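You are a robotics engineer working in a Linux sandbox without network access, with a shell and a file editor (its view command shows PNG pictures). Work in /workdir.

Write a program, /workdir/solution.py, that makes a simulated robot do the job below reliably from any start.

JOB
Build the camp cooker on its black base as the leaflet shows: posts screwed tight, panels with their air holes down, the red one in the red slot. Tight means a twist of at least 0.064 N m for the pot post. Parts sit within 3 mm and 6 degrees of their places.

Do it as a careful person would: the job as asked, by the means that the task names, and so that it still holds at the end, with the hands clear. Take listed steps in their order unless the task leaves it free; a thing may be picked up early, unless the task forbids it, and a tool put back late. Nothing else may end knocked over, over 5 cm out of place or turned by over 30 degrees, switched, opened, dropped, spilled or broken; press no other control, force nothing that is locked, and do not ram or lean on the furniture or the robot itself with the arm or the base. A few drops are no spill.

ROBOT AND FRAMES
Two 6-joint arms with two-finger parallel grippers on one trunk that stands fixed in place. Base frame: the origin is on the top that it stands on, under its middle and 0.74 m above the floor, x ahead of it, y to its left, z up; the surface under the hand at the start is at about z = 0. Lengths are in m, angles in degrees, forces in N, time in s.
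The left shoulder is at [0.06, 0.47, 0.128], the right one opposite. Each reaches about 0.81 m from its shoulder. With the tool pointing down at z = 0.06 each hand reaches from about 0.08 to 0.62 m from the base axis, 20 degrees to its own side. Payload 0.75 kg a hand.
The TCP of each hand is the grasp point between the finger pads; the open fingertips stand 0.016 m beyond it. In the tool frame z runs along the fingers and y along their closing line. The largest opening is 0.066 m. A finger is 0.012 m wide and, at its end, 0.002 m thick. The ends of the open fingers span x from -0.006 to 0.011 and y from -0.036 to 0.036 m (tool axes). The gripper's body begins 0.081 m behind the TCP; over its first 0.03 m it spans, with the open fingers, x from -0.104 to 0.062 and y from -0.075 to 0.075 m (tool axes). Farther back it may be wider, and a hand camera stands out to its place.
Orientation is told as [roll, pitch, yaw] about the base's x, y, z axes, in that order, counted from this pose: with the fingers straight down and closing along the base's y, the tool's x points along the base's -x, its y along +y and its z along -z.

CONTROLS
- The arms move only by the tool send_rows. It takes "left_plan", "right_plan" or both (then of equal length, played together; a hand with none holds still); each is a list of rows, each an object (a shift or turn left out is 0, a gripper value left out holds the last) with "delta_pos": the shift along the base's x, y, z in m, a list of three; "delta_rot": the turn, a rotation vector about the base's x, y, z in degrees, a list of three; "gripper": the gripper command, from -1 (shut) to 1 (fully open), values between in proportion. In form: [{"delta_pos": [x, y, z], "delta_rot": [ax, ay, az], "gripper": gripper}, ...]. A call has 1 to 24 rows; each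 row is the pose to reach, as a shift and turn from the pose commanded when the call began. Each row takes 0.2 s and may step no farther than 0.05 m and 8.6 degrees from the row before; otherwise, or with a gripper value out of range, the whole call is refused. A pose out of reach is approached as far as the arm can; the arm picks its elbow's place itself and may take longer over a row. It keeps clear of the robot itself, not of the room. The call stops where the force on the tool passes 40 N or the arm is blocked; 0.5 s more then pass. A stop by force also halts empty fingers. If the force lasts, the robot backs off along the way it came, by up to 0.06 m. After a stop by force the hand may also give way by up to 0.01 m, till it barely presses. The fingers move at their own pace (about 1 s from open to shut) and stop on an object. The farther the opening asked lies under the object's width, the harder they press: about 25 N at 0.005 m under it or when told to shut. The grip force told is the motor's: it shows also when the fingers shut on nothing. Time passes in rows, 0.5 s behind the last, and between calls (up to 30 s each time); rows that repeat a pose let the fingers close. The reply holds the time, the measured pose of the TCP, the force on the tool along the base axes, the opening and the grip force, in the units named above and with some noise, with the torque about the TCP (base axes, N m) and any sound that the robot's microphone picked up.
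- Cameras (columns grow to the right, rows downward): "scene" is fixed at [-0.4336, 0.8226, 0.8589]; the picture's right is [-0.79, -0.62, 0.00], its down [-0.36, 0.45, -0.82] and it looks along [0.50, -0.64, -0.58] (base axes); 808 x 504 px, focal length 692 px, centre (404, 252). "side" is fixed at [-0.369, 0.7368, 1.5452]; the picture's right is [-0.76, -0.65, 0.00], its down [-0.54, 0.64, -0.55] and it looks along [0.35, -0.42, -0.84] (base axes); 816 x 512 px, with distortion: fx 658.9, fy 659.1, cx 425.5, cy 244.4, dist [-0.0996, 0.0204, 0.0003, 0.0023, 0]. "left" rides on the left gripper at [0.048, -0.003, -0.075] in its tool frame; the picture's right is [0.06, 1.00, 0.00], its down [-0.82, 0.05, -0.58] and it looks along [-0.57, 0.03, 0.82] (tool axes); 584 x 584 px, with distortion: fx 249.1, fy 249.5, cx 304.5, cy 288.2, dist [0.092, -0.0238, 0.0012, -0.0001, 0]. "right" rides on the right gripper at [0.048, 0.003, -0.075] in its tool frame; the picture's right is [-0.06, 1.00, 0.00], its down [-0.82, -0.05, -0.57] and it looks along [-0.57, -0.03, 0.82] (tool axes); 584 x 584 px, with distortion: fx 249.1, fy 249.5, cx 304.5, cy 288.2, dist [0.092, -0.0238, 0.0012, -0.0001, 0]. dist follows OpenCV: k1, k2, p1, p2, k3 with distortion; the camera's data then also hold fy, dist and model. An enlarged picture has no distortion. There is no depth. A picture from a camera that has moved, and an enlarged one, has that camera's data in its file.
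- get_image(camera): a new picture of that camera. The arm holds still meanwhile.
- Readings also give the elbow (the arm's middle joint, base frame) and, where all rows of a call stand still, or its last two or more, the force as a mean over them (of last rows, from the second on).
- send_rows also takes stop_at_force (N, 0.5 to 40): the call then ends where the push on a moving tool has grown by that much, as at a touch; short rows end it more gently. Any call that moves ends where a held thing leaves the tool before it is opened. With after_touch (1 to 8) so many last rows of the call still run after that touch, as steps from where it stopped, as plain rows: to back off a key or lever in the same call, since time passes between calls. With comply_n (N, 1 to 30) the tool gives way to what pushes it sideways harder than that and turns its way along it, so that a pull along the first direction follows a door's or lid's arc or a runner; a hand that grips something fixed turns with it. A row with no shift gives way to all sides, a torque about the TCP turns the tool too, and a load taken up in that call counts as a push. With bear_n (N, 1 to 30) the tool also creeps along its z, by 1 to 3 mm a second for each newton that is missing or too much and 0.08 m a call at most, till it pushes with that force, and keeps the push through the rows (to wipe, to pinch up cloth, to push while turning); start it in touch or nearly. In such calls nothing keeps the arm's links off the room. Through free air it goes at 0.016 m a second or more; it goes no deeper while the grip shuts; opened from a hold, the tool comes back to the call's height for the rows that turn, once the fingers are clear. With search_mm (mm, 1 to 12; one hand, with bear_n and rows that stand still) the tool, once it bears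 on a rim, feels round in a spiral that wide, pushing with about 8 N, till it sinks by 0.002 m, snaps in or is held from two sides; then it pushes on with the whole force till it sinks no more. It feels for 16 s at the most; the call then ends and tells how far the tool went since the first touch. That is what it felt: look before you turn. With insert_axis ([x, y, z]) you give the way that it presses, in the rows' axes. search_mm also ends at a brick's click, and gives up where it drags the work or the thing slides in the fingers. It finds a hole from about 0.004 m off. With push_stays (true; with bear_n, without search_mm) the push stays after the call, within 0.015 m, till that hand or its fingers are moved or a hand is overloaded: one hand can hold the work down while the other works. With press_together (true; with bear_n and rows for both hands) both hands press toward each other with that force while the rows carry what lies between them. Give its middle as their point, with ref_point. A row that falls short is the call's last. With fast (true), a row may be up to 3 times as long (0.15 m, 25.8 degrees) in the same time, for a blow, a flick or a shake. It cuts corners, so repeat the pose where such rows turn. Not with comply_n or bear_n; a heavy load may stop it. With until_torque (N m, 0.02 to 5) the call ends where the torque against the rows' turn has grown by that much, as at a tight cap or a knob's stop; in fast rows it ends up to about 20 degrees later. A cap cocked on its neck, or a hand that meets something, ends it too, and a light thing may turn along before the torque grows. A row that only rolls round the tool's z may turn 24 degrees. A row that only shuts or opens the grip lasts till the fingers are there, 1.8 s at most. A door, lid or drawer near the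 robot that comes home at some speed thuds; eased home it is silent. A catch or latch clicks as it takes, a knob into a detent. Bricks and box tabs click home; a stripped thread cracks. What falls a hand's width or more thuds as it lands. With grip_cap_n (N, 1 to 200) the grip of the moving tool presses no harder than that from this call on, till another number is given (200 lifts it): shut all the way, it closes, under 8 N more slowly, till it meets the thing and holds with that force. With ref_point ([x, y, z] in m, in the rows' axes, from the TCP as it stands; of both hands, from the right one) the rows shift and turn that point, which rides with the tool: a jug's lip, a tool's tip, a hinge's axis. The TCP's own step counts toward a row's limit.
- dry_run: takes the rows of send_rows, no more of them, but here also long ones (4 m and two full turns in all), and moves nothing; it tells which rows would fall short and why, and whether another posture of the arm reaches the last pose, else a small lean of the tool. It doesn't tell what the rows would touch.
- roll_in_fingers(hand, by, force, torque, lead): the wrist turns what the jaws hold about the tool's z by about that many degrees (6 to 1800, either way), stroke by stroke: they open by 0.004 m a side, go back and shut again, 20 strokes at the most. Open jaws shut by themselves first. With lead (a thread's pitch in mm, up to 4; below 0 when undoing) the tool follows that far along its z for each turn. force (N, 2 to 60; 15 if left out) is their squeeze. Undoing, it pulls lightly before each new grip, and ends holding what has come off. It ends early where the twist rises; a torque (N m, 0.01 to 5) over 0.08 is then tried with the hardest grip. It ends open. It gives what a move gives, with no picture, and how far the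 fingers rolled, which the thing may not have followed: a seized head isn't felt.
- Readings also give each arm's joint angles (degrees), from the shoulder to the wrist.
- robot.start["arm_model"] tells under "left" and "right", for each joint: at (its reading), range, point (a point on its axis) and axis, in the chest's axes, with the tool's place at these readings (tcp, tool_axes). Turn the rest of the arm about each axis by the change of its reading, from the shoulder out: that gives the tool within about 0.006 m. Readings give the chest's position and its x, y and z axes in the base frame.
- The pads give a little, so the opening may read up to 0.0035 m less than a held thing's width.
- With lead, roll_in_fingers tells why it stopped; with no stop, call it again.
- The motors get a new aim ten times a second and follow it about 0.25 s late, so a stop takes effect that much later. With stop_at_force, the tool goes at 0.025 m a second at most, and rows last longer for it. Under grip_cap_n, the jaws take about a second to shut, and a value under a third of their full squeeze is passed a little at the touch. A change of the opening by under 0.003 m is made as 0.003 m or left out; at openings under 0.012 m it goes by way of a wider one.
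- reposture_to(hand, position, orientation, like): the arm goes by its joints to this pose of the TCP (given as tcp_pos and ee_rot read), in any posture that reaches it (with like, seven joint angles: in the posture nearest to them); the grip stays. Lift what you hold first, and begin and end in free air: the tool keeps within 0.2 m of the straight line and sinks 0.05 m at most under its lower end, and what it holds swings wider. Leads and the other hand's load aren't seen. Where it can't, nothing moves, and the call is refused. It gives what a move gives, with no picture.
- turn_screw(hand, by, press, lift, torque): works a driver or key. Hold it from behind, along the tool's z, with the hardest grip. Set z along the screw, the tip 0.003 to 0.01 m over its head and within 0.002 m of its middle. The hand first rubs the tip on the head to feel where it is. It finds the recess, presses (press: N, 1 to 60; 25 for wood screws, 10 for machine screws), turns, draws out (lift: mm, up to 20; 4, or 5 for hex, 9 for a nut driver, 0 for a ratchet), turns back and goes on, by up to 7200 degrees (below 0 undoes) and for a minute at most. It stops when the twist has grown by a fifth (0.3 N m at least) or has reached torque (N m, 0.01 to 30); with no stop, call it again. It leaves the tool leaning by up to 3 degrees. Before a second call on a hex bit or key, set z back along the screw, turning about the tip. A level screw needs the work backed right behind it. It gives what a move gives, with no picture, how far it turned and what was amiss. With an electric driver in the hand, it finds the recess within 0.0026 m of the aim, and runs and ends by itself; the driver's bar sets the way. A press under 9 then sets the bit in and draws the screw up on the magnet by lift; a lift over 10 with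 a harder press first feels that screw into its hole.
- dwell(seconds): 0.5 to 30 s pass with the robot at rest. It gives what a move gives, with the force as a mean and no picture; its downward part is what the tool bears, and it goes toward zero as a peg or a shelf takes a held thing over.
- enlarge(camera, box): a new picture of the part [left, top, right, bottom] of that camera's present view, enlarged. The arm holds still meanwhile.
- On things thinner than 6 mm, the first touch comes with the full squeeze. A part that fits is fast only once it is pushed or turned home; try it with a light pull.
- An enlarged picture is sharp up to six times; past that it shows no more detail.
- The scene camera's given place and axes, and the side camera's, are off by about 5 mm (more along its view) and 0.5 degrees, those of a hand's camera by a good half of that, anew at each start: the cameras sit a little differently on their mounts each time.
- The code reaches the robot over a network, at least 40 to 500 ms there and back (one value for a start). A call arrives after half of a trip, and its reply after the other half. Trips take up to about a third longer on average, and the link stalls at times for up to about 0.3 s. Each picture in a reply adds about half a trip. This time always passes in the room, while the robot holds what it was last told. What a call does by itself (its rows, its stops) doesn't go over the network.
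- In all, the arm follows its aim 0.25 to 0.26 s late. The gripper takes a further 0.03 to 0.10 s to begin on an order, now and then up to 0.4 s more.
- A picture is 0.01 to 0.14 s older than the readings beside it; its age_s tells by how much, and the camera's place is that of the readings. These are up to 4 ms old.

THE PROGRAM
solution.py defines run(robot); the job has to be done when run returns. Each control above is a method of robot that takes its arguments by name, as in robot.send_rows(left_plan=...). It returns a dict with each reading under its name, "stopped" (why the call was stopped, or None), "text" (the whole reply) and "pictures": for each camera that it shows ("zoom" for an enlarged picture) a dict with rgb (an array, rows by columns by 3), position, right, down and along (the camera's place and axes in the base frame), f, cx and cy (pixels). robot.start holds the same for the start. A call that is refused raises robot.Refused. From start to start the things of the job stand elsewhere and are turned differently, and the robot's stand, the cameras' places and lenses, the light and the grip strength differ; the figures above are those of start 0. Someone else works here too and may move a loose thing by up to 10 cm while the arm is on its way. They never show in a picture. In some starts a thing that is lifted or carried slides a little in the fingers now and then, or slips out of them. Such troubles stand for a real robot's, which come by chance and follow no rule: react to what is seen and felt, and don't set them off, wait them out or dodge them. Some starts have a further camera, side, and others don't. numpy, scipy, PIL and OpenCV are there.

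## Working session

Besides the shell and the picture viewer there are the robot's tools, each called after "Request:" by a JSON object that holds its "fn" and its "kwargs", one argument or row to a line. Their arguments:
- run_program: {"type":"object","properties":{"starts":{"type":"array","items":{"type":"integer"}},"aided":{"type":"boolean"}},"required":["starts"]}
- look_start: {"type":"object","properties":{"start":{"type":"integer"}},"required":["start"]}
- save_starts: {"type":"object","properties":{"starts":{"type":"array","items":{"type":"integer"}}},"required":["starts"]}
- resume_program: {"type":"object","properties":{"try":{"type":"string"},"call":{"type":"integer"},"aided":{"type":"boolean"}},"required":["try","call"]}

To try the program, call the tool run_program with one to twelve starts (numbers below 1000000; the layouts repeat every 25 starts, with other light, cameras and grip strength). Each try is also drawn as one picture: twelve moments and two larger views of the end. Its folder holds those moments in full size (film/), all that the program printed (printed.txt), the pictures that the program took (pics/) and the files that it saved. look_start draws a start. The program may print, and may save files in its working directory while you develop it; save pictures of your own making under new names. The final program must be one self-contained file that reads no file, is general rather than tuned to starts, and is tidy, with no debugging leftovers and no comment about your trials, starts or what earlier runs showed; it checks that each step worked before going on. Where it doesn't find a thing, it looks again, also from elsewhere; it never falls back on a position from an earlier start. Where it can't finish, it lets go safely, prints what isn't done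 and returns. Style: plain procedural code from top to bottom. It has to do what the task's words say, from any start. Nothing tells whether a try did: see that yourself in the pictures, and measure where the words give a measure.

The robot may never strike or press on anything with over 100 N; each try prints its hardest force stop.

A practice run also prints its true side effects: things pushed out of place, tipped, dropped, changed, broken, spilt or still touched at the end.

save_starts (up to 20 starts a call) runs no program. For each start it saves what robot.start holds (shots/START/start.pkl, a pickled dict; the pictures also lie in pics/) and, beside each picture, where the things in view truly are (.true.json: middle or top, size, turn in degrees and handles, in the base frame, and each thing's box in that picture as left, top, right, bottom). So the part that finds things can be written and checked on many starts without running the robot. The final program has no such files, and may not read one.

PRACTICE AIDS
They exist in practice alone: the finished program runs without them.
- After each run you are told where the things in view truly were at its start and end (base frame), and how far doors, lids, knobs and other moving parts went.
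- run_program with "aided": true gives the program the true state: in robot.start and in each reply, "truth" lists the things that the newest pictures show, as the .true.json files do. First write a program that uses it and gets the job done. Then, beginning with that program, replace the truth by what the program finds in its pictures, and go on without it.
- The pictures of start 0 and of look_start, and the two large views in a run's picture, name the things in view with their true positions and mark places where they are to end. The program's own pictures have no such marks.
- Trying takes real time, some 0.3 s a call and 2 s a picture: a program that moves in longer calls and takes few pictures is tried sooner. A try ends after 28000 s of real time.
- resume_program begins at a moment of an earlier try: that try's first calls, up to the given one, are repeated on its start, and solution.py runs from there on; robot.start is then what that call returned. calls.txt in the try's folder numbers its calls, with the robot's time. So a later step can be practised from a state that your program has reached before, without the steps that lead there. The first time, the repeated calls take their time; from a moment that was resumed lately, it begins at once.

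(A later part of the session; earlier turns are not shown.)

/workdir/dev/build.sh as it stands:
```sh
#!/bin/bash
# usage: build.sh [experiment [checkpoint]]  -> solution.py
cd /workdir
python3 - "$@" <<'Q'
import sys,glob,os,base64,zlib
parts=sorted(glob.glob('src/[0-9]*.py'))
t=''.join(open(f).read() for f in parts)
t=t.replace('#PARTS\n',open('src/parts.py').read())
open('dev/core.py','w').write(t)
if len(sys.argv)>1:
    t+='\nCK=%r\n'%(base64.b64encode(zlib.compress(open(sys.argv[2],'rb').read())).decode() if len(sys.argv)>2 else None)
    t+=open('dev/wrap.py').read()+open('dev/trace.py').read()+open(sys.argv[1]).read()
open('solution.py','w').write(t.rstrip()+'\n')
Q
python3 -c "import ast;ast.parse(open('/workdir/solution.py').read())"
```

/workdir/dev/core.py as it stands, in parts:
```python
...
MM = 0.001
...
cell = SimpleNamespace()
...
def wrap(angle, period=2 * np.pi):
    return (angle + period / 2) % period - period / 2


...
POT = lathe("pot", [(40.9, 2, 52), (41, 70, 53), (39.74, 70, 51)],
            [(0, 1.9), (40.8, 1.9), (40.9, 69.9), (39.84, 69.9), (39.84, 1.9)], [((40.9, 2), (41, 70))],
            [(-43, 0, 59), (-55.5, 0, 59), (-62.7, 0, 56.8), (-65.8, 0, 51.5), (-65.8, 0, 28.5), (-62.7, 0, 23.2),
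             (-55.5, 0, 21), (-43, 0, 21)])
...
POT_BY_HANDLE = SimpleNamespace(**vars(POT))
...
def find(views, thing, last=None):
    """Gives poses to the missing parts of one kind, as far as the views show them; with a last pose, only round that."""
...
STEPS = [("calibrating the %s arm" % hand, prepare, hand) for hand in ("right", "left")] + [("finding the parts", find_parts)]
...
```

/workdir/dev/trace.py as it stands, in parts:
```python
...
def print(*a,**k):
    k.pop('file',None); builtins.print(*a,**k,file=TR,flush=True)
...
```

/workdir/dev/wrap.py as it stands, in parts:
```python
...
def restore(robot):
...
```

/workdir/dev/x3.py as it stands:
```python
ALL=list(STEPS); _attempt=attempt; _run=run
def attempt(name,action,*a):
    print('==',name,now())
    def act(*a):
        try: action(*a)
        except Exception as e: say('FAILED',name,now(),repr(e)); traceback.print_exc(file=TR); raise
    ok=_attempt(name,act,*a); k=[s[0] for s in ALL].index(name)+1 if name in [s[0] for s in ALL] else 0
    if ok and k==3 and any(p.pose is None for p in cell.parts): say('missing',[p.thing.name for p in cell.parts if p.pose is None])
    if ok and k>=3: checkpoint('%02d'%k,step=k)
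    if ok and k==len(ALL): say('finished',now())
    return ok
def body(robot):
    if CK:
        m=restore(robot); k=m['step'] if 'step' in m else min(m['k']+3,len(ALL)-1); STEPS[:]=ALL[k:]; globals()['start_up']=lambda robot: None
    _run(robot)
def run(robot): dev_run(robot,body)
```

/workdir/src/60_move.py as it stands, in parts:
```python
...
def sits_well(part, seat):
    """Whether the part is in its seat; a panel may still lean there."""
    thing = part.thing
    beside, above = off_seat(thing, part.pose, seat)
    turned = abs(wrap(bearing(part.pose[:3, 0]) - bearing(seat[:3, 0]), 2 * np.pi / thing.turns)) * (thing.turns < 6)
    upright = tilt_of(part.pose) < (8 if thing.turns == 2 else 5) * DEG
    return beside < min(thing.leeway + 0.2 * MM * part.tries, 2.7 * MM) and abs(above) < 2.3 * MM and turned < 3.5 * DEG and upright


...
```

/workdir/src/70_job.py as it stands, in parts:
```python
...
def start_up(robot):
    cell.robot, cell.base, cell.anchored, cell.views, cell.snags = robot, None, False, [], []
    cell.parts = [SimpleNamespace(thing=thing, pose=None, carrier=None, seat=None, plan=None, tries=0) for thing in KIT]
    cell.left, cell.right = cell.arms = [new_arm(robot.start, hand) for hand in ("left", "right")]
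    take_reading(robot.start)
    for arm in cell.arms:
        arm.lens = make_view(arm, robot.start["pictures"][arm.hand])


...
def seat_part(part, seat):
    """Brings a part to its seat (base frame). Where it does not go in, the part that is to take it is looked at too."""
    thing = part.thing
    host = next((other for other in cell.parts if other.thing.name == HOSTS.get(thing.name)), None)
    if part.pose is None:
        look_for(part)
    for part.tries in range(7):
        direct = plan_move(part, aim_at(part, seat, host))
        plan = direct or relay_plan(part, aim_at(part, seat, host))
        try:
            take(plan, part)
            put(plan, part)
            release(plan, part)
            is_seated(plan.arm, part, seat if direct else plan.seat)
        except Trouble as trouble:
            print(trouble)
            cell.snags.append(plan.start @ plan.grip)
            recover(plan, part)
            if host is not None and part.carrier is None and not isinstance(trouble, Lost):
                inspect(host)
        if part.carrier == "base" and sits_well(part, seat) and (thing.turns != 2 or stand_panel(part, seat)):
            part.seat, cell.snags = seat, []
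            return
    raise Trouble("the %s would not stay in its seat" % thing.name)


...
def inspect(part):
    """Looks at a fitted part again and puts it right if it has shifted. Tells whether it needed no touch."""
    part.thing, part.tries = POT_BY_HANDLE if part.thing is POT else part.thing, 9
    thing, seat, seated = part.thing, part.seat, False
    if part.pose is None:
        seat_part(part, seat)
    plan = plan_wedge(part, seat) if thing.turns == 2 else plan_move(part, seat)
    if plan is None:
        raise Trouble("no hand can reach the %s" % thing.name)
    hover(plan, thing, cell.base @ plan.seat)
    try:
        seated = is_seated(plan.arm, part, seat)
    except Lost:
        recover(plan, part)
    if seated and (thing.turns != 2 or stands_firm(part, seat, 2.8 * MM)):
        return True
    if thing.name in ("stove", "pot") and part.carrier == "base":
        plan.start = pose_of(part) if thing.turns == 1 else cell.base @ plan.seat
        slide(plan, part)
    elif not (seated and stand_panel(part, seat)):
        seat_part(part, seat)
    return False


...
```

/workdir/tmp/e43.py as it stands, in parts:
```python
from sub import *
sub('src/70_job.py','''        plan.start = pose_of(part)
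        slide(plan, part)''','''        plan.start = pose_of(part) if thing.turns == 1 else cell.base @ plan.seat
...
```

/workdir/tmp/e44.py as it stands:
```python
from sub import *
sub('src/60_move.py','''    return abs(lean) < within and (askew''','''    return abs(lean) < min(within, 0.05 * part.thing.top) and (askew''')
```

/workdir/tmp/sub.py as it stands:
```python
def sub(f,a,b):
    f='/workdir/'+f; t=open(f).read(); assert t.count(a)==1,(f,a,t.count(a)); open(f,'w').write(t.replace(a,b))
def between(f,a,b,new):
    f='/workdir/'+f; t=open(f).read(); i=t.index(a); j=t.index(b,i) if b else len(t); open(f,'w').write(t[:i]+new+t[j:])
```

```bash
cd /workdir && cat > tmp/lastchk.py <<'E'
import sys,re,glob
for r in sys.argv[1:]:
  for f in sorted(glob.glob(f'/workdir/runs/{r}_start*/trace.txt')):
    t=open(f,errors='ignore').read(); out=[]
    for head in ('== checking the stove','== the last check'):
        if head not in t: continue
        s=t[t.index(head):]; s=s[:s.find('\n== ')]
        for m in re.finditer(r'off_seat beside (\S+)[^\n]*\n seated (\w+)[^\n]*\n   TRUTH (pot|lid|stove|cover) \[(\S+) (\S+)',s):
            x,y=float(m.group(4)),float(m.group(5))+(14.5 if m.group(3)=='pot' else 0)
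            out.append('%s %s%s/%.1f'%(m.group(3),m.group(1),'' if m.group(2)=='True' else 'F',(x*x+y*y)**.5))
    print(f.split('/')[-2][-3:],' | '.join(out))
E
python3 tmp/lastchk.py 039 041 042 043 2>&1 | tail -50
```

```text
201 pot 1.2/0.5 | lid 1.3/1.0
202 pot 0.9/0.5 | lid 0.8/1.4
205 
207 pot 1.7/0.5 | lid 0.1/0.0
208 pot 1.8/1.1 | lid 1.4/1.4
210 pot 0.7/1.1 | lid 0.5/0.0
211 pot 1.5/0.9 | lid 0.3/0.0
212 pot 0.6/1.1 | lid 0.5/1.4
214 pot 1.4/0.5 | lid 1.0/0.0
215 pot 2.3/0.5 | lid 1.0/1.4
217 pot 1.6/0.5 | lid 1.9/2.0
220 pot 0.4/0.5 | lid 1.6/2.0
300 stove 0.5/0.0 | cover 0.7/0.0 | pot 1.2/1.1 | lid 1.0/1.4
301 stove 1.6/2.2 | cover 1.3/2.0 | pot 1.4/1.1 | lid 1.6/1.0 | pot 7.9F/6.5 | lid 2.0/2.0 | pot 3.2F/3.0 | lid 2.1/2.2 | pot 1.6/1.1
302 stove 1.4/2.2 | cover 1.4/1.4 | pot 0.7/0.9 | lid 1.6/2.2
303 stove 0.4/1.4 | cover 0.6/0.0 | pot 1.6/1.1 | lid 0.7/1.0
304 stove 1.4/1.0 | cover 0.3/0.0 | pot 1.5/0.9 | lid 1.3/1.0
306 stove 1.3/2.2 | cover 0.9/1.0 | pot 0.4/1.1 | lid 0.5/1.4
318 stove 3.5F/3.2 | stove 3.5F/4.0 | stove 1.0/1.0 | cover 2.8F/3.2 | cover 1.3/2.2 | stove 1.2/2.0 | cover 1.5/2.2 | pot 0.7/2.1 | lid 1.1/1.4
319 stove 1.5/1.0 | cover 0.8/1.0
321 stove 1.3/1.4 | cover 1.8/1.0 | pot 1.0/1.1 | lid 0.5/0.0
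322 
323 stove 1.6/2.0 | cover 1.6/1.4 | pot 2.2/1.8 | lid 0.2/1.0
324 stove 2.3/2.0 | cover 1.6/2.2 | pot 1.5/1.1 | lid 1.3/1.0
307 stove 1.0/1.0 | cover 0.9/1.0
308 stove 2.0/2.2 | cover 1.5/1.4 | pot 0.8/1.1 | lid 1.4/1.0
309 stove 2.2/2.0 | cover 1.8/2.0 | pot 1.8/1.8 | lid 2.3/3.0 | pot 2.4/1.8 | lid 2.2/3.0
310 stove 2.2/2.2 | cover 1.6/1.4 | pot 0.8/0.9 | lid 1.5/1.4
311 stove 1.6/1.0 | cover 1.4/1.4 | pot 0.9/1.1 | lid 1.0/1.0 | pot 0.9/1.1 | lid 1.0/1.0
312 stove 2.7F/2.2
313 stove 0.2/0.0 | cover 0.7/1.0 | pot 0.9/0.9 | lid 0.7/1.0
315 stove 1.0/1.0 | cover 0.9/1.0 | pot 1.3/0.5 | lid 1.3/1.0
316 stove 1.5/1.0 | cover 1.9/1.0 | pot 1.3/1.1 | lid 1.0/1.0 | pot 1.9/1.1 | lid 1.0/1.0
318 stove 1.1/1.0 | cover 1.3/2.2 | pot 1.7/0.9 | lid 1.1/1.0
319 
322 stove 1.7/1.0 | cover 0.6/1.0 | pot 0.6/0.5 | lid 1.1/1.0
312 stove 2.7/2.2 | cover 1.7/2.2 | pot 1.0/2.5 | lid 1.7/2.2
```

```bash
cd /workdir/tmp && grep -n "tries" ../dev/trace.py ../dev/wrap.py ../src/*.py | grep -v "search\|settle\|range(tries)\|dice" | cut -c1-160; cat > e45.py <<'E'
from sub import *
sub('src/70_job.py','''seat=None, plan=None, tries=0)''','''seat=None, plan=None, leeway=0)''')
sub('src/70_job.py','''    for part.tries in range(7):
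''','''    for part.leeway in thing.leeway + 0.2 * MM * np.arange(7):
''')
sub('src/70_job.py','''    part.thing, part.tries = POT_BY_HANDLE if part.thing is POT else part.thing, 9
''','''    part.thing = POT_BY_HANDLE if part.thing is POT else part.thing
    part.leeway = max(part.leeway + 0.2 * MM, 2.3 * MM)
''')
sub('src/60_move.py','''beside < min(thing.leeway + 0.2 * MM * part.tries, 2.7 * MM)''','''beside < min(part.leeway, 2.7 * MM)''')
E
python3 e45.py; grep -n "def restore" -A22 ../dev/wrap.py ../dev/trace.py | cut -c1-200
```

```text
../src/40_cal.py:50:    """Finds how the camera sits on the hand; where the fingers show badly it tries against another background."""
../src/60_move.py:8:    for span, tries, share, count in ((spread(4, 4, 0.5, 0, 0, 3), 800, 0.55, 25), (spread(40, 40, 0.5, 0, 0, 15), 15000, 0.75, 60)):
../src/60_move.py:197:    return beside < min(thing.leeway + 0.2 * MM * part.tries, 2.7 * MM) and abs(above) < 2.3 * MM and turned < 3.5 * DEG and upright
../src/70_job.py:18:    cell.parts = [SimpleNamespace(thing=thing, pose=None, carrier=None, seat=None, plan=None, tries=0) for thing in KIT]
../src/70_job.py:101:    for part.tries in range(7):
../src/70_job.py:130:    part.thing, part.tries = POT_BY_HANDLE if part.thing is POT else part.thing, 9
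../dev/wrap.py:61:def restore(robot):
../dev/wrap.py-62-    import base64,io,zlib
../dev/wrap.py-63-    class U(pickle.Unpickler):
../dev/wrap.py-64-        def persistent_load(s,n): return [t for t in globals().values() if isinstance(t,SimpleNamespace) and hasattr(t,'hulls') and t.name==n][0]
../dev/wrap.py-65-    d=U(io.BytesIO(zlib.decompress(base64.b64decode(CK)))).load()
../dev/wrap.py-66-    vars(cell).update(d['cell']); cell.robot=robot; robot.n=d['n']; T0.clear(); T0.update(d['T0']); DEV.nview=d['nview']; cell.snags=[]; old=[a.joints.copy() for a in cell.arms]; tak
../dev/wrap.py-67-    for a,q in zip(cell.arms,old):
../dev/wrap.py-68-        if abs(a.joints-q).max()>0.5*DEG: a.lead=a.lead*0; a.bias=a.bias*0; a.aim=aim_for(a,a.joints)
../dev/wrap.py-69-    return d['more']
../dev/wrap.py-70-def state(arm,tag=''):
../dev/wrap.py-71-    T=true_tool(arm); print(f'  {tag} c{cell.robot.n} t{cell.reading["clock"]} {arm.hand} at',T[:3,3]*1e3,'open',round(arm.opening*1e3,1),'grip',cell.reading[arm.hand+'_finger_force'
```

```bash
cd /workdir && python3 - <<'E'
f='dev/wrap.py'; t=open(f).read()
t=t.replace("    for a,q in zip(cell.arms,old):\n","    for p in cell.parts: p.leeway=getattr(p,'leeway',0.0015)\n    for a,q in zip(cell.arms,old):\n")
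open(f,'w').write(t)
E
cat > dev/x4.py <<'E'
exec(open('/workdir/dev/x3.py').read()) if False else None
E
rm dev/x4.py
# experiment: only the stove check (stop afterwards)
cat dev/x3.py > dev/x5.py; cat >> dev/x5.py <<'E'
def body(robot):
    m=restore(robot); k=m['step']; STEPS[:]=ALL[k:k+1]; globals()['start_up']=lambda robot: None
    _run(robot)
E
dev/build.sh dev/x5.py runs/042_start312/ck_12.pkl && echo built
```

```text
built
```

Request:
{"fn": "resume_program", "kwargs": {
  "try": "runs/042_start312",
  "call": 367,
  "aided": true
}}

```text
start 312: the program ran to its end; ended at 756 s after 32 calls; force stops 0; side effects: none; picture: runs/044_start312/film.png
truly, at the start (base frame, m): priming pan middle [0.176, -0.087, 0.015], turned 71.0 degrees; red can stove middle [0.43, -0.22, 0.032], turned -90.0 degrees; copper filler cover middle [0.353, -0.252, 0.018], turned -146.0 degrees; pot ring middle [0.209, -0.368, 0.02], turned -67.0 degrees; blue brew pot middle [0.41, -0.36, 0.044], turned -90.0 degrees; blue brew lid middle [0.258, 0.373, 0.023], turned 156.0 degrees; low windscreen panel middle [0.4, 0.1, 0.032], turned 0.0 degrees; tall windscreen panel middle [0.4, 0.147, 0.052], turned 0.0 degrees; tall windscreen panel middle [0.4, 0.192, 0.052], turned 0.0 degrees; tall windscreen panel middle [0.4, 0.237, 0.052], turned 0.0 degrees; tall windscreen panel middle [0.4, 0.282, 0.052], turned 0.0 degrees; tall windscreen panel middle [0.4, 0.327, 0.052], turned 0.0 degrees; pot post middle [0.265, 0.095, 0.051], turned -90.0 degrees; pot post middle [0.265, 0.15, 0.051], turned -90.0 degrees; pot post middle [0.265, 0.205, 0.051], turned -90.0 degrees; cooker base middle [0.335, -0.055, 0.02], turned -90.0 degrees
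truly, at the end (base frame, m): priming pan middle [0.334, -0.056, 0.027], turned 166.0 degrees; red can stove middle [0.336, -0.056, 0.044], turned -1.0 degrees; copper filler cover middle [0.335, -0.057, 0.07], turned 153.0 degrees; pot ring middle [0.209, -0.368, 0.02], turned -67.0 degrees; blue brew pot middle [0.41, -0.36, 0.044], turned -90.0 degrees; blue brew lid middle [0.258, 0.374, 0.022], turned 156.0 degrees; low windscreen panel middle [0.4, 0.1, 0.032], turned 0.0 degrees; tall windscreen panel middle [0.4, 0.149, 0.051], turned 0.0 degrees; tall windscreen panel middle [0.4, 0.194, 0.051], turned 0.0 degrees; tall windscreen panel middle [0.4, 0.239, 0.051], turned 0.0 degrees; tall windscreen panel middle [0.4, 0.284, 0.051], turned 0.0 degrees; tall windscreen panel middle [0.4, 0.329, 0.051], turned 0.0 degrees; pot post middle [0.311, -0.097, 0.061], turned -120.0 degrees; pot post middle [0.382, -0.057, 0.061], turned -76.0 degrees; pot post middle [0.311, -0.016, 0.061], turned -120.0 degrees; cooker base middle [0.335, -0.057, 0.02], turned -90.0 degrees
 slide stove c375 t708 right cost 22.2 lean 18
```

```bash
cd /workdir && grep -v "  fit" runs/044_start312/trace.txt | cut -c1-170
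```

```text
== checking the stove c367 t694
   grip   c368 t696 66 -> 66.0 0.0N
   off_seat beside 2.9 above -0.3 tilt 0.8
   off_seat beside 2.8 above -0.1 tilt 0.9
 seated False c375 t708
   TRUTH stove [1.0 2.0 0.1] yaw 0.0 tilt 0 base [0.335, -0.057, 0.02] -90.0 panels []
 slide stove c375 t708 right cost 22.2 lean 18
   grip   c376 t712 66 -> 66.0 0.0N
   creep  c380 t724 off [-0.5 -1.0 0.1 -0.6 0.2 0.2] z 52.6 F [0.0 0.3 1.9]
   settle c381 t725 off [-0.3 -0.6 -1.5 -0.3 0.1 0.2] z 51.0 F [2.6 3.4 1.1]
   grip   c382 t727 0 -> 57.2 9.3N
   creep  c383 t728 off [1.6 0.3 -0.8 0.2 -0.0 0.2] z 51.0 F [2.5 3.7 -0.1]
   settle c386 t731 off [-0.5 0.1 -0.5 0.0 -0.0 -0.2] z 51.3 F [1.6 1.8 -1.7]
 release c386 t731
   creep  c387 t732 off [0.9 0.3 0.8 0.1 -0.1 -0.0] z 53.1 F [-0.8 0.2 -0.9]
   grip   c388 t734 66 -> 66.0 0.1N
   creep  c389 t736 off [0.5 -0.0 0.2 -0.0 0.0 0.1] z 95.5 F [-0.1 0.6 -1.5]
   grip   c390 t740 26 -> 26.0 0.0N
   off_seat beside 0.3 above 0.9 tilt 1.1
 seated True c393 t744
   TRUTH cover [0.0 0.0 0.1] yaw 153.0 tilt 0 base [0.335, -0.057, 0.02] -90.0 panels []
   grip   c394 t747 66 -> 66.0 0.0N
   off_seat beside 1.4 above -0.4 tilt 0.4
 seated True c397 t750
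   TRUTH stove [1.0 1.0 0.1] yaw -1.0 tilt 0 base [0.335, -0.057, 0.02] -90.0 panels []
## checkpoint 13 at call 397 clock 750.2
== drawing the hand back c397 t750
== drawing the hand back c398 t752
The cooker is built.
real 76 cpu 6
```

```bash
cd /workdir && cat src/40_cal.py; dev/build.sh; awk 'length>125 {print FILENAME": "FNR": "length}' src/*.py | wc -l; awk 'length>130 {print FILENAME":"FNR": "$0}' src/*.py
```

```text
# ---------------------------------------------------------------- calibration


def recalibrate(arm):
    """Fits the arm's unknowns to its sightings of the base and of its own fingers; the first arm also places the base."""
    def base_at(x):
        return cell.base @ shift(*x[24:26]) @ spin(x[26]) if len(x) > 24 else cell.base

    def errors(x):
        mount, base = true_mount(arm, x[:24]), base_at(x)
        parts = [x[:24] / arm.doubt, untwist(inv(arm.mount_seen.pose) @ arm.mount @ inv(mount)) @ arm.mount_seen.weight]
        for seen in arm.sightings:
            camera = true_tool(arm, seen.joints, x[:24], seen.torques) @ mount
            miss = untwist(inv(seen.base) @ inv(camera) @ base) @ seen.weight
            parts.append(miss / (1 + miss @ miss / 60) ** 0.25 if len(arm.sightings) > 4 else miss)
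        return np.concatenate(parts)
    x = np.r_[arm.unknowns, np.zeros(3 if arm.sightings and not cell.anchored else 0)]
    for _ in range(15):
        values, slopes = jacobian(errors, x)
        step = np.linalg.lstsq(slopes, values, rcond=None)[0]
        x = x - step
        if np.abs(step).max() < 1e-4:
            break
    arm.unknowns, cell.base = x[:24], base_at(x)


def weight_of(fit, floor):
    return np.linalg.cholesky(inv(fit.covariance + np.diag(floor ** 2)))


def sight_fingers(arm):
    """The best fit of the hand's own fingers, seen at two openings, in the tool's frame."""
    views, results = [], []
    for width in (0.03, WIDEST):
        set_opening(arm, width)
        set_opening(arm, width)
        view = look(arm, apply(true_tool(arm), [(0, y, z) for y in (-0.04, 0.04) for z in (-0.015, 0.03)]))
        view.camera = arm.mount
        views.append((view, shape("finger", [moved(shift(y=side * width / 2), FINGERS[side].edges) for side in (1, -1)])))
    for (first, outline), blur in itertools.product(views, (2.5, 1.5)):
        pose, total = search_pose([first], outline, np.eye(4), spread(10, 7, 14, 0, 0, 0), blur, 5000), 0
        for view, fingers in views:
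            fit = fit_pose([view], fingers, pose, spread(3, 0.25), prior=np.eye(4))
            pose, total = fit.pose, total + fit.share
        results.append((total, fit))
    return max(results, key=lambda result: result[0])[1]


def calibrate_mount(arm):
    """Finds how the camera sits on the hand; where the fingers show badly it tries against another background."""
    side = np.sign(arm.shoulder[1])
    for x, y in ((0.25, 0.2), (0.38, 0.2), (0.3, 0.36)):
        fit = sight_fingers(arm)
        if fit.share > 0.75:
            arm.mount_seen = SimpleNamespace(pose=fit.pose, weight=weight_of(fit, spread(0.15, 0.02)))
            return recalibrate(arm)
        travel(arm, hand_pose((x, y * side, 0.22), -side * 30 * DEG))
    raise Trouble("the %s camera does not show its fingers" % arm.hand)


def top_view(view, centre, z, half, step=MM):
    """The picture as it would look from straight above on the plane at height z; rows run along x."""
    offsets = np.arange(-half, half + step / 2, step)
    x, y = np.meshgrid(centre[0] + offsets, centre[1] + offsets, indexing="ij")
    points = np.stack([x, y, np.full_like(x, z)], -1)
    return sample(view.image, pixels(view, apply(inv(view.camera), points))), points


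def find_base(view):
    """The base anywhere under the camera, as this view's uncalibrated place has it; None if it is not there."""
    image, points = top_view(view, view.tool[:2, 3], MAT + 0.02, 0.3)
    ridges = cv2.morphologyEx(image.max(2), cv2.MORPH_TOPHAT, np.ones((7, 7), np.uint8))
    ridges = cv2.GaussianBlur(ridges / (ridges + 25), (0, 0), 1.5)
    candidates = []
    for angle in np.arange(-30, 30, 3) * DEG:
        pattern = np.zeros((201, 201), np.float32)
        marks = np.round(apply(spin(angle), BASE.edges[:, :3]) / MM).astype(int) + 100
        pattern[marks[:, 0], marks[:, 1]] = 1
        match = cv2.matchTemplate(ridges, cv2.GaussianBlur(pattern, (0, 0), 2.5), cv2.TM_CCOEFF)
        _, merit, _, (column, row) = cv2.minMaxLoc(match)
        candidates.append((merit, angle, row + 100, column + 100))
    _, angle, row, column = max(candidates)
    pose = shift(*points[row, column, :2], MAT) @ spin(angle)
    pose = search_pose([view], BASE, pose, spread(8, 8, 16, 8, 8, 4), tries=6000)
    slot = line((-SLOT_RADIUS, -0.03, 0.02), (-SLOT_RADIUS, 0.03, 0.02), 20)[:, :3]
    reds = [redness(view, apply(pose @ spin(k * 60 * DEG), slot)) for k in range(6)]
    pose = pose @ spin(np.argmax(reds) * 60 * DEG)
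    fit = fit_pose([view], BASE, pose, spread(10, 4), reaches=(4, 3, 2, 2))
    return fit if fit.share > 0.6 and fit.count > 150 and max(reds) > 0.25 else None


def note_sighting(view, fit):
    arm = view.arm
    arm.sightings.append(SimpleNamespace(joints=view.joints, torques=weight_torques(arm, view.joints),
                                         base=inv(view.camera) @ fit.pose, weight=weight_of(fit, spread(0.12, 0.04))))
    recalibrate(arm)
    place_view(view)


def base_outline():
    return apply(cell.base, circle(0.092, 0.02, 12)[:, :3])


def viewpoint(target, heading, distance, lean=0.0, bank=0.0):
    """A hand pose from which the target shows in the middle of the picture's free half."""
    pose = hand_pose((0, 0, 0), heading, lean, bank)
    return shift(*(target - apply(pose, CAMERA + [-0.1 * distance, 0, distance]))) @ pose


def within_reach(arm, pose, pivot, elbow=32):
    """The pose, swung about the pivot toward the shoulder or away from it as little as the arm needs."""
    axis = np.cross([0, 0, 1], unit((pivot - arm.shoulder) * [1, 1, 0]))
    for angle in sorted(range(-50, 51, 2), key=abs):
        swung = shift(*pivot) @ frame(turn(axis * angle * DEG)) @ shift(*-pivot) @ pose
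        if posture(arm, swung, elbow) is not None:
            return swung
    raise Trouble("the %s hand cannot reach %s" % (arm.hand, pivot.round(3)))


def locate_base(arm):
    """Looks for the base from above, and sets the world frame by it if that is not yet done."""
    side = np.sign(arm.shoulder[1])
    first = np.array([0.33, 0.0, MAT]) if cell.base is None else cell.base[:3, 3]
    for offset in ((0, 0), (0.03, 0.08 * side), (-0.06, 0), (0.06, 0), (0, -0.08 * side), (0, 0.18 * side)):
        target = first + np.r_[offset, 0]
        travel(arm, within_reach(arm, viewpoint(target, bearing(target - arm.shoulder), 0.32), target))
        view = look(arm)
        fit = find_base(view)
        if fit is not None:
            if cell.base is None:
                middle = apply(fit.pose, [0, 0, 0.02])
                cell.base = shift(middle[0], middle[1], MAT) @ spin(bearing(fit.pose[:3, 0]))
            return note_sighting(view, fit)
    raise Trouble("the base was not found")


def calibrate_arm(arm):
    """Sights the base from several postures to learn where the hand really is."""
    if cell.anchored:
        arm.doubt[:6] = spread(15, 15, 4, 0.8, 0.8, 1.5)
    calibrate_mount(arm)
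    locate_base(arm)
    side = np.sign(arm.shoulder[1])
    for heading, distance, lean, bank in ((0, 0.2, 10, 0), (60, 0.22, 0, 10), (120, 0.24, 0, 15), (30, 0.32, 40, 0),
                                          (-30, 0.3, 40, 0), (-60, 0.22, 5, -10), (-120, 0.24, 0, -15)):
        centre = apply(cell.base, [0, 0, 0.02])
        pose = viewpoint(centre, bearing(centre - arm.shoulder) + side * heading * DEG, distance, lean * DEG, side * bank * DEG)
        travel(arm, within_reach(arm, pose, centre))
        view = look(arm, base_outline(), margin=25 if len(arm.sightings) < 4 else 8)
        guess = search_pose([view], BASE, cell.base, spread(14, 14, 10, 3, 3, 3) / len(arm.sightings) ** 0.5, blur=2, tries=4000)
        fit = fit_pose([view], BASE, guess, spread(10, 4), reaches=(5, 3, 2, 2))
        if fit.share > 0.6:
            note_sighting(view, fit)
    if len(arm.sightings) < 5:
        raise Trouble("the %s camera saw too little of the base" % arm.hand)
    cell.anchored = True


18
src/50_plan.py:53: handling(LID, 24, leaning(23, (-25, 0, 15, 20, 25, 35)), [disc(43, 12), disc(9, 30)], width=17, clear=36, entry=8, slack=1.6, leeway=1.9)
src/50_plan.py:135:                 plans.append(SimpleNamespace(arm=arm, grip=grip, start=start, seat=inv(cell.base) @ end, cost=cost + first + second))
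src/60_move.py:8:     for span, tries, share, count in ((spread(4, 4, 0.5, 0, 0, 3), 800, 0.55, 25), (spread(40, 40, 0.5, 0, 0, 15), 15000, 0.75, 60)):
src/60_move.py:61:     """Notes how the part sits in the fingers, where it may have slid; a panel slides only in its plane. Tells whether it showed."""
src/parts.py:22:     outline = np.array([(-38, 0, 0), (-38, 0, height - 5), (-33, 0, height), (33, 0, height), (38, 0, height - 5), (38, 0, 0)]) * MM
src/parts.py:37:               [(0, 0), (25, 0), (29.1, 5.5), (29.1, 25.3), (28, 31), (22, 41), (22.5, 43.5), (21.9, 43.5), (19.4, 38.9), (0, 38.9)],
src/parts.py:49:             [(0, 0), (38, 0), (38, 8), (42.8, 8), (42.8, 9.9), (7.5, 13.4), (8.65, 29.7), (0, 29.7)], [((7.6, 13.5), (8.75, 29.8))])
```

```bash
cd /workdir && cp -r src keep/src_044 && awk 'length>120 {print FILENAME":"FNR": "$0}' src/*.py
```

```text
src/20_arm.py:99:     """Whether the joints are clear of their stops, the elbow bent by so many degrees and not swung far out, and the hand free."""
src/30_see.py:63:     """A thing's marked edges, the cones and the round handle whose outlines show, and the solids that hide what lies behind."""
src/30_see.py:155:     """The tool's reading at the time of a picture. The camera's place has offsets of its own, which are learnt on the way."""
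src/30_see.py:262:     merit = ((here >= after) & (here > before) & (here > 2.5)) * np.sqrt(here) * np.exp(-1.4 * (steps[1:-1] / reach) ** 2)
src/30_see.py:298:     return SimpleNamespace(pose=anchor @ twist(x) @ back, share=count / expected, count=count, covariance=inv(information))
src/40_cal.py:5:     """Fits the arm's unknowns to its sightings of the base and of its own fingers; the first arm also places the base."""
src/40_cal.py:39:         views.append((view, shape("finger", [moved(shift(y=side * width / 2), FINGERS[side].edges) for side in (1, -1)])))
src/40_cal.py:147:         pose = viewpoint(centre, bearing(centre - arm.shoulder) + side * heading * DEG, distance, lean * DEG, side * bank * DEG)
src/40_cal.py:150:         guess = search_pose([view], BASE, cell.base, spread(14, 14, 10, 3, 3, 3) / len(arm.sightings) ** 0.5, blur=2, tries=4000)
src/50_plan.py:14:     that passes round it. entry: how far above its seat it first meets it. slack: how far beside its seat it may be let go.
src/50_plan.py:37:     """Makes a grip on the pot the dearer the farther it has the camera from the handle, by which the pot's turn is seen."""
src/50_plan.py:47: handling(COVER, 24, leaning(11, (0, 10, 20)), [disc(18.5, 2), disc(6, 17)], width=12, clear=26, entry=5, slack=1.8, leeway=2.1)
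src/50_plan.py:50: handling(RED_PANEL, 2, leaning(40, (0, 10, 20, 30), (0, -10, -20)), [((-37, 0), (37, 0), 1.2, 45)], width=2, clear=18, entry=8)
src/50_plan.py:53: handling(LID, 24, leaning(23, (-25, 0, 15, 20, 25, 35)), [disc(43, 12), disc(9, 30)], width=17, clear=36, entry=8, slack=1.6, leeway=1.9)
src/50_plan.py:92:     """A cost of working at this pose: a stretched or folded arm, little room, a grip that has just failed, a far-turned wrist."""
src/50_plan.py:94:     stretch = max(0.0, norm(wrist) - 0.572) / 0.01 + max(0.0, 0.24 - norm(wrist), 0.14 - shoulder_room(arm, tool)) / 0.02
src/50_plan.py:135:                 plans.append(SimpleNamespace(arm=arm, grip=grip, start=start, seat=inv(cell.base) @ end, cost=cost + first + second))
src/50_plan.py:169:     stops = [stop for stop, end in ((aloft(arm, here), here), (aloft(arm, goal), goal)) if stop[2, 3] > end[2, 3] + 0.003]
src/55_find.py:9:     edges = [line((-0.033, side * half, panel.top), (0.033, side * half, panel.top), 20, -side * bright) for side in (1, -1)]
src/55_find.py:52:     """Works a rough pose out fully. Gives its likeness, which counts more for a panel in line with the others, and the pose."""
src/55_find.py:89:     loose = [part.pose for part in cell.parts if part.thing.turns == 2 and part.pose is not None and part.carrier is None]
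src/55_find.py:94:     """Gives poses to the missing parts of one kind, as far as the views show them; with a last pose, only round that."""
src/55_find.py:103:             if len(chosen) < 6 and all(norm((pose - other)[:2, 3]) > 0.025 for other in chosen) and is_free(thing, pose):
src/60_move.py:8:     for span, tries, share, count in ((spread(4, 4, 0.5, 0, 0, 3), 800, 0.55, 25), (spread(40, 40, 0.5, 0, 0, 15), 15000, 0.75, 60)):
src/60_move.py:61:     """Notes how the part sits in the fingers, where it may have slid; a panel slides only in its plane. Tells whether it showed."""
src/60_move.py:226:     """Stands a panel upright: it is loose in its slot, so its top is pinched a little askew and let go till it stays."""
src/60_move.py:248:         against = np.clip(against + 0.5 * MM * unit(apply(seat, top) - apply(part.pose, top)) * [1, 1, 0], -3 * MM, 3 * MM)
src/70_job.py:18:     cell.parts = [SimpleNamespace(thing=thing, pose=None, carrier=None, seat=None, plan=None, leeway=0) for thing in KIT]
src/70_job.py:87:     """Where a part is let go: on a host it follows the host's real place most of the way; the red panel starts aslant."""
src/70_job.py:167: STEPS = [("calibrating the %s arm" % hand, prepare, hand) for hand in ("right", "left")] + [("finding the parts", find_parts)]
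src/parts.py:3:     """A round part from its marked circles (radius, z, samples), its cross-section and the cones that show an outline, in mm."""
src/parts.py:22:     outline = np.array([(-38, 0, 0), (-38, 0, height - 5), (-33, 0, height), (33, 0, height), (38, 0, height - 5), (38, 0, 0)]) * MM
src/parts.py:37:               [(0, 0), (25, 0), (29.1, 5.5), (29.1, 25.3), (28, 31), (22, 41), (22.5, 43.5), (21.9, 43.5), (19.4, 38.9), (0, 38.9)],
src/parts.py:49:             [(0, 0), (38, 0), (38, 8), (42.8, 8), (42.8, 9.9), (7.5, 13.4), (8.65, 29.7), (0, 29.7)], [((7.6, 13.5), (8.75, 29.8))])
```

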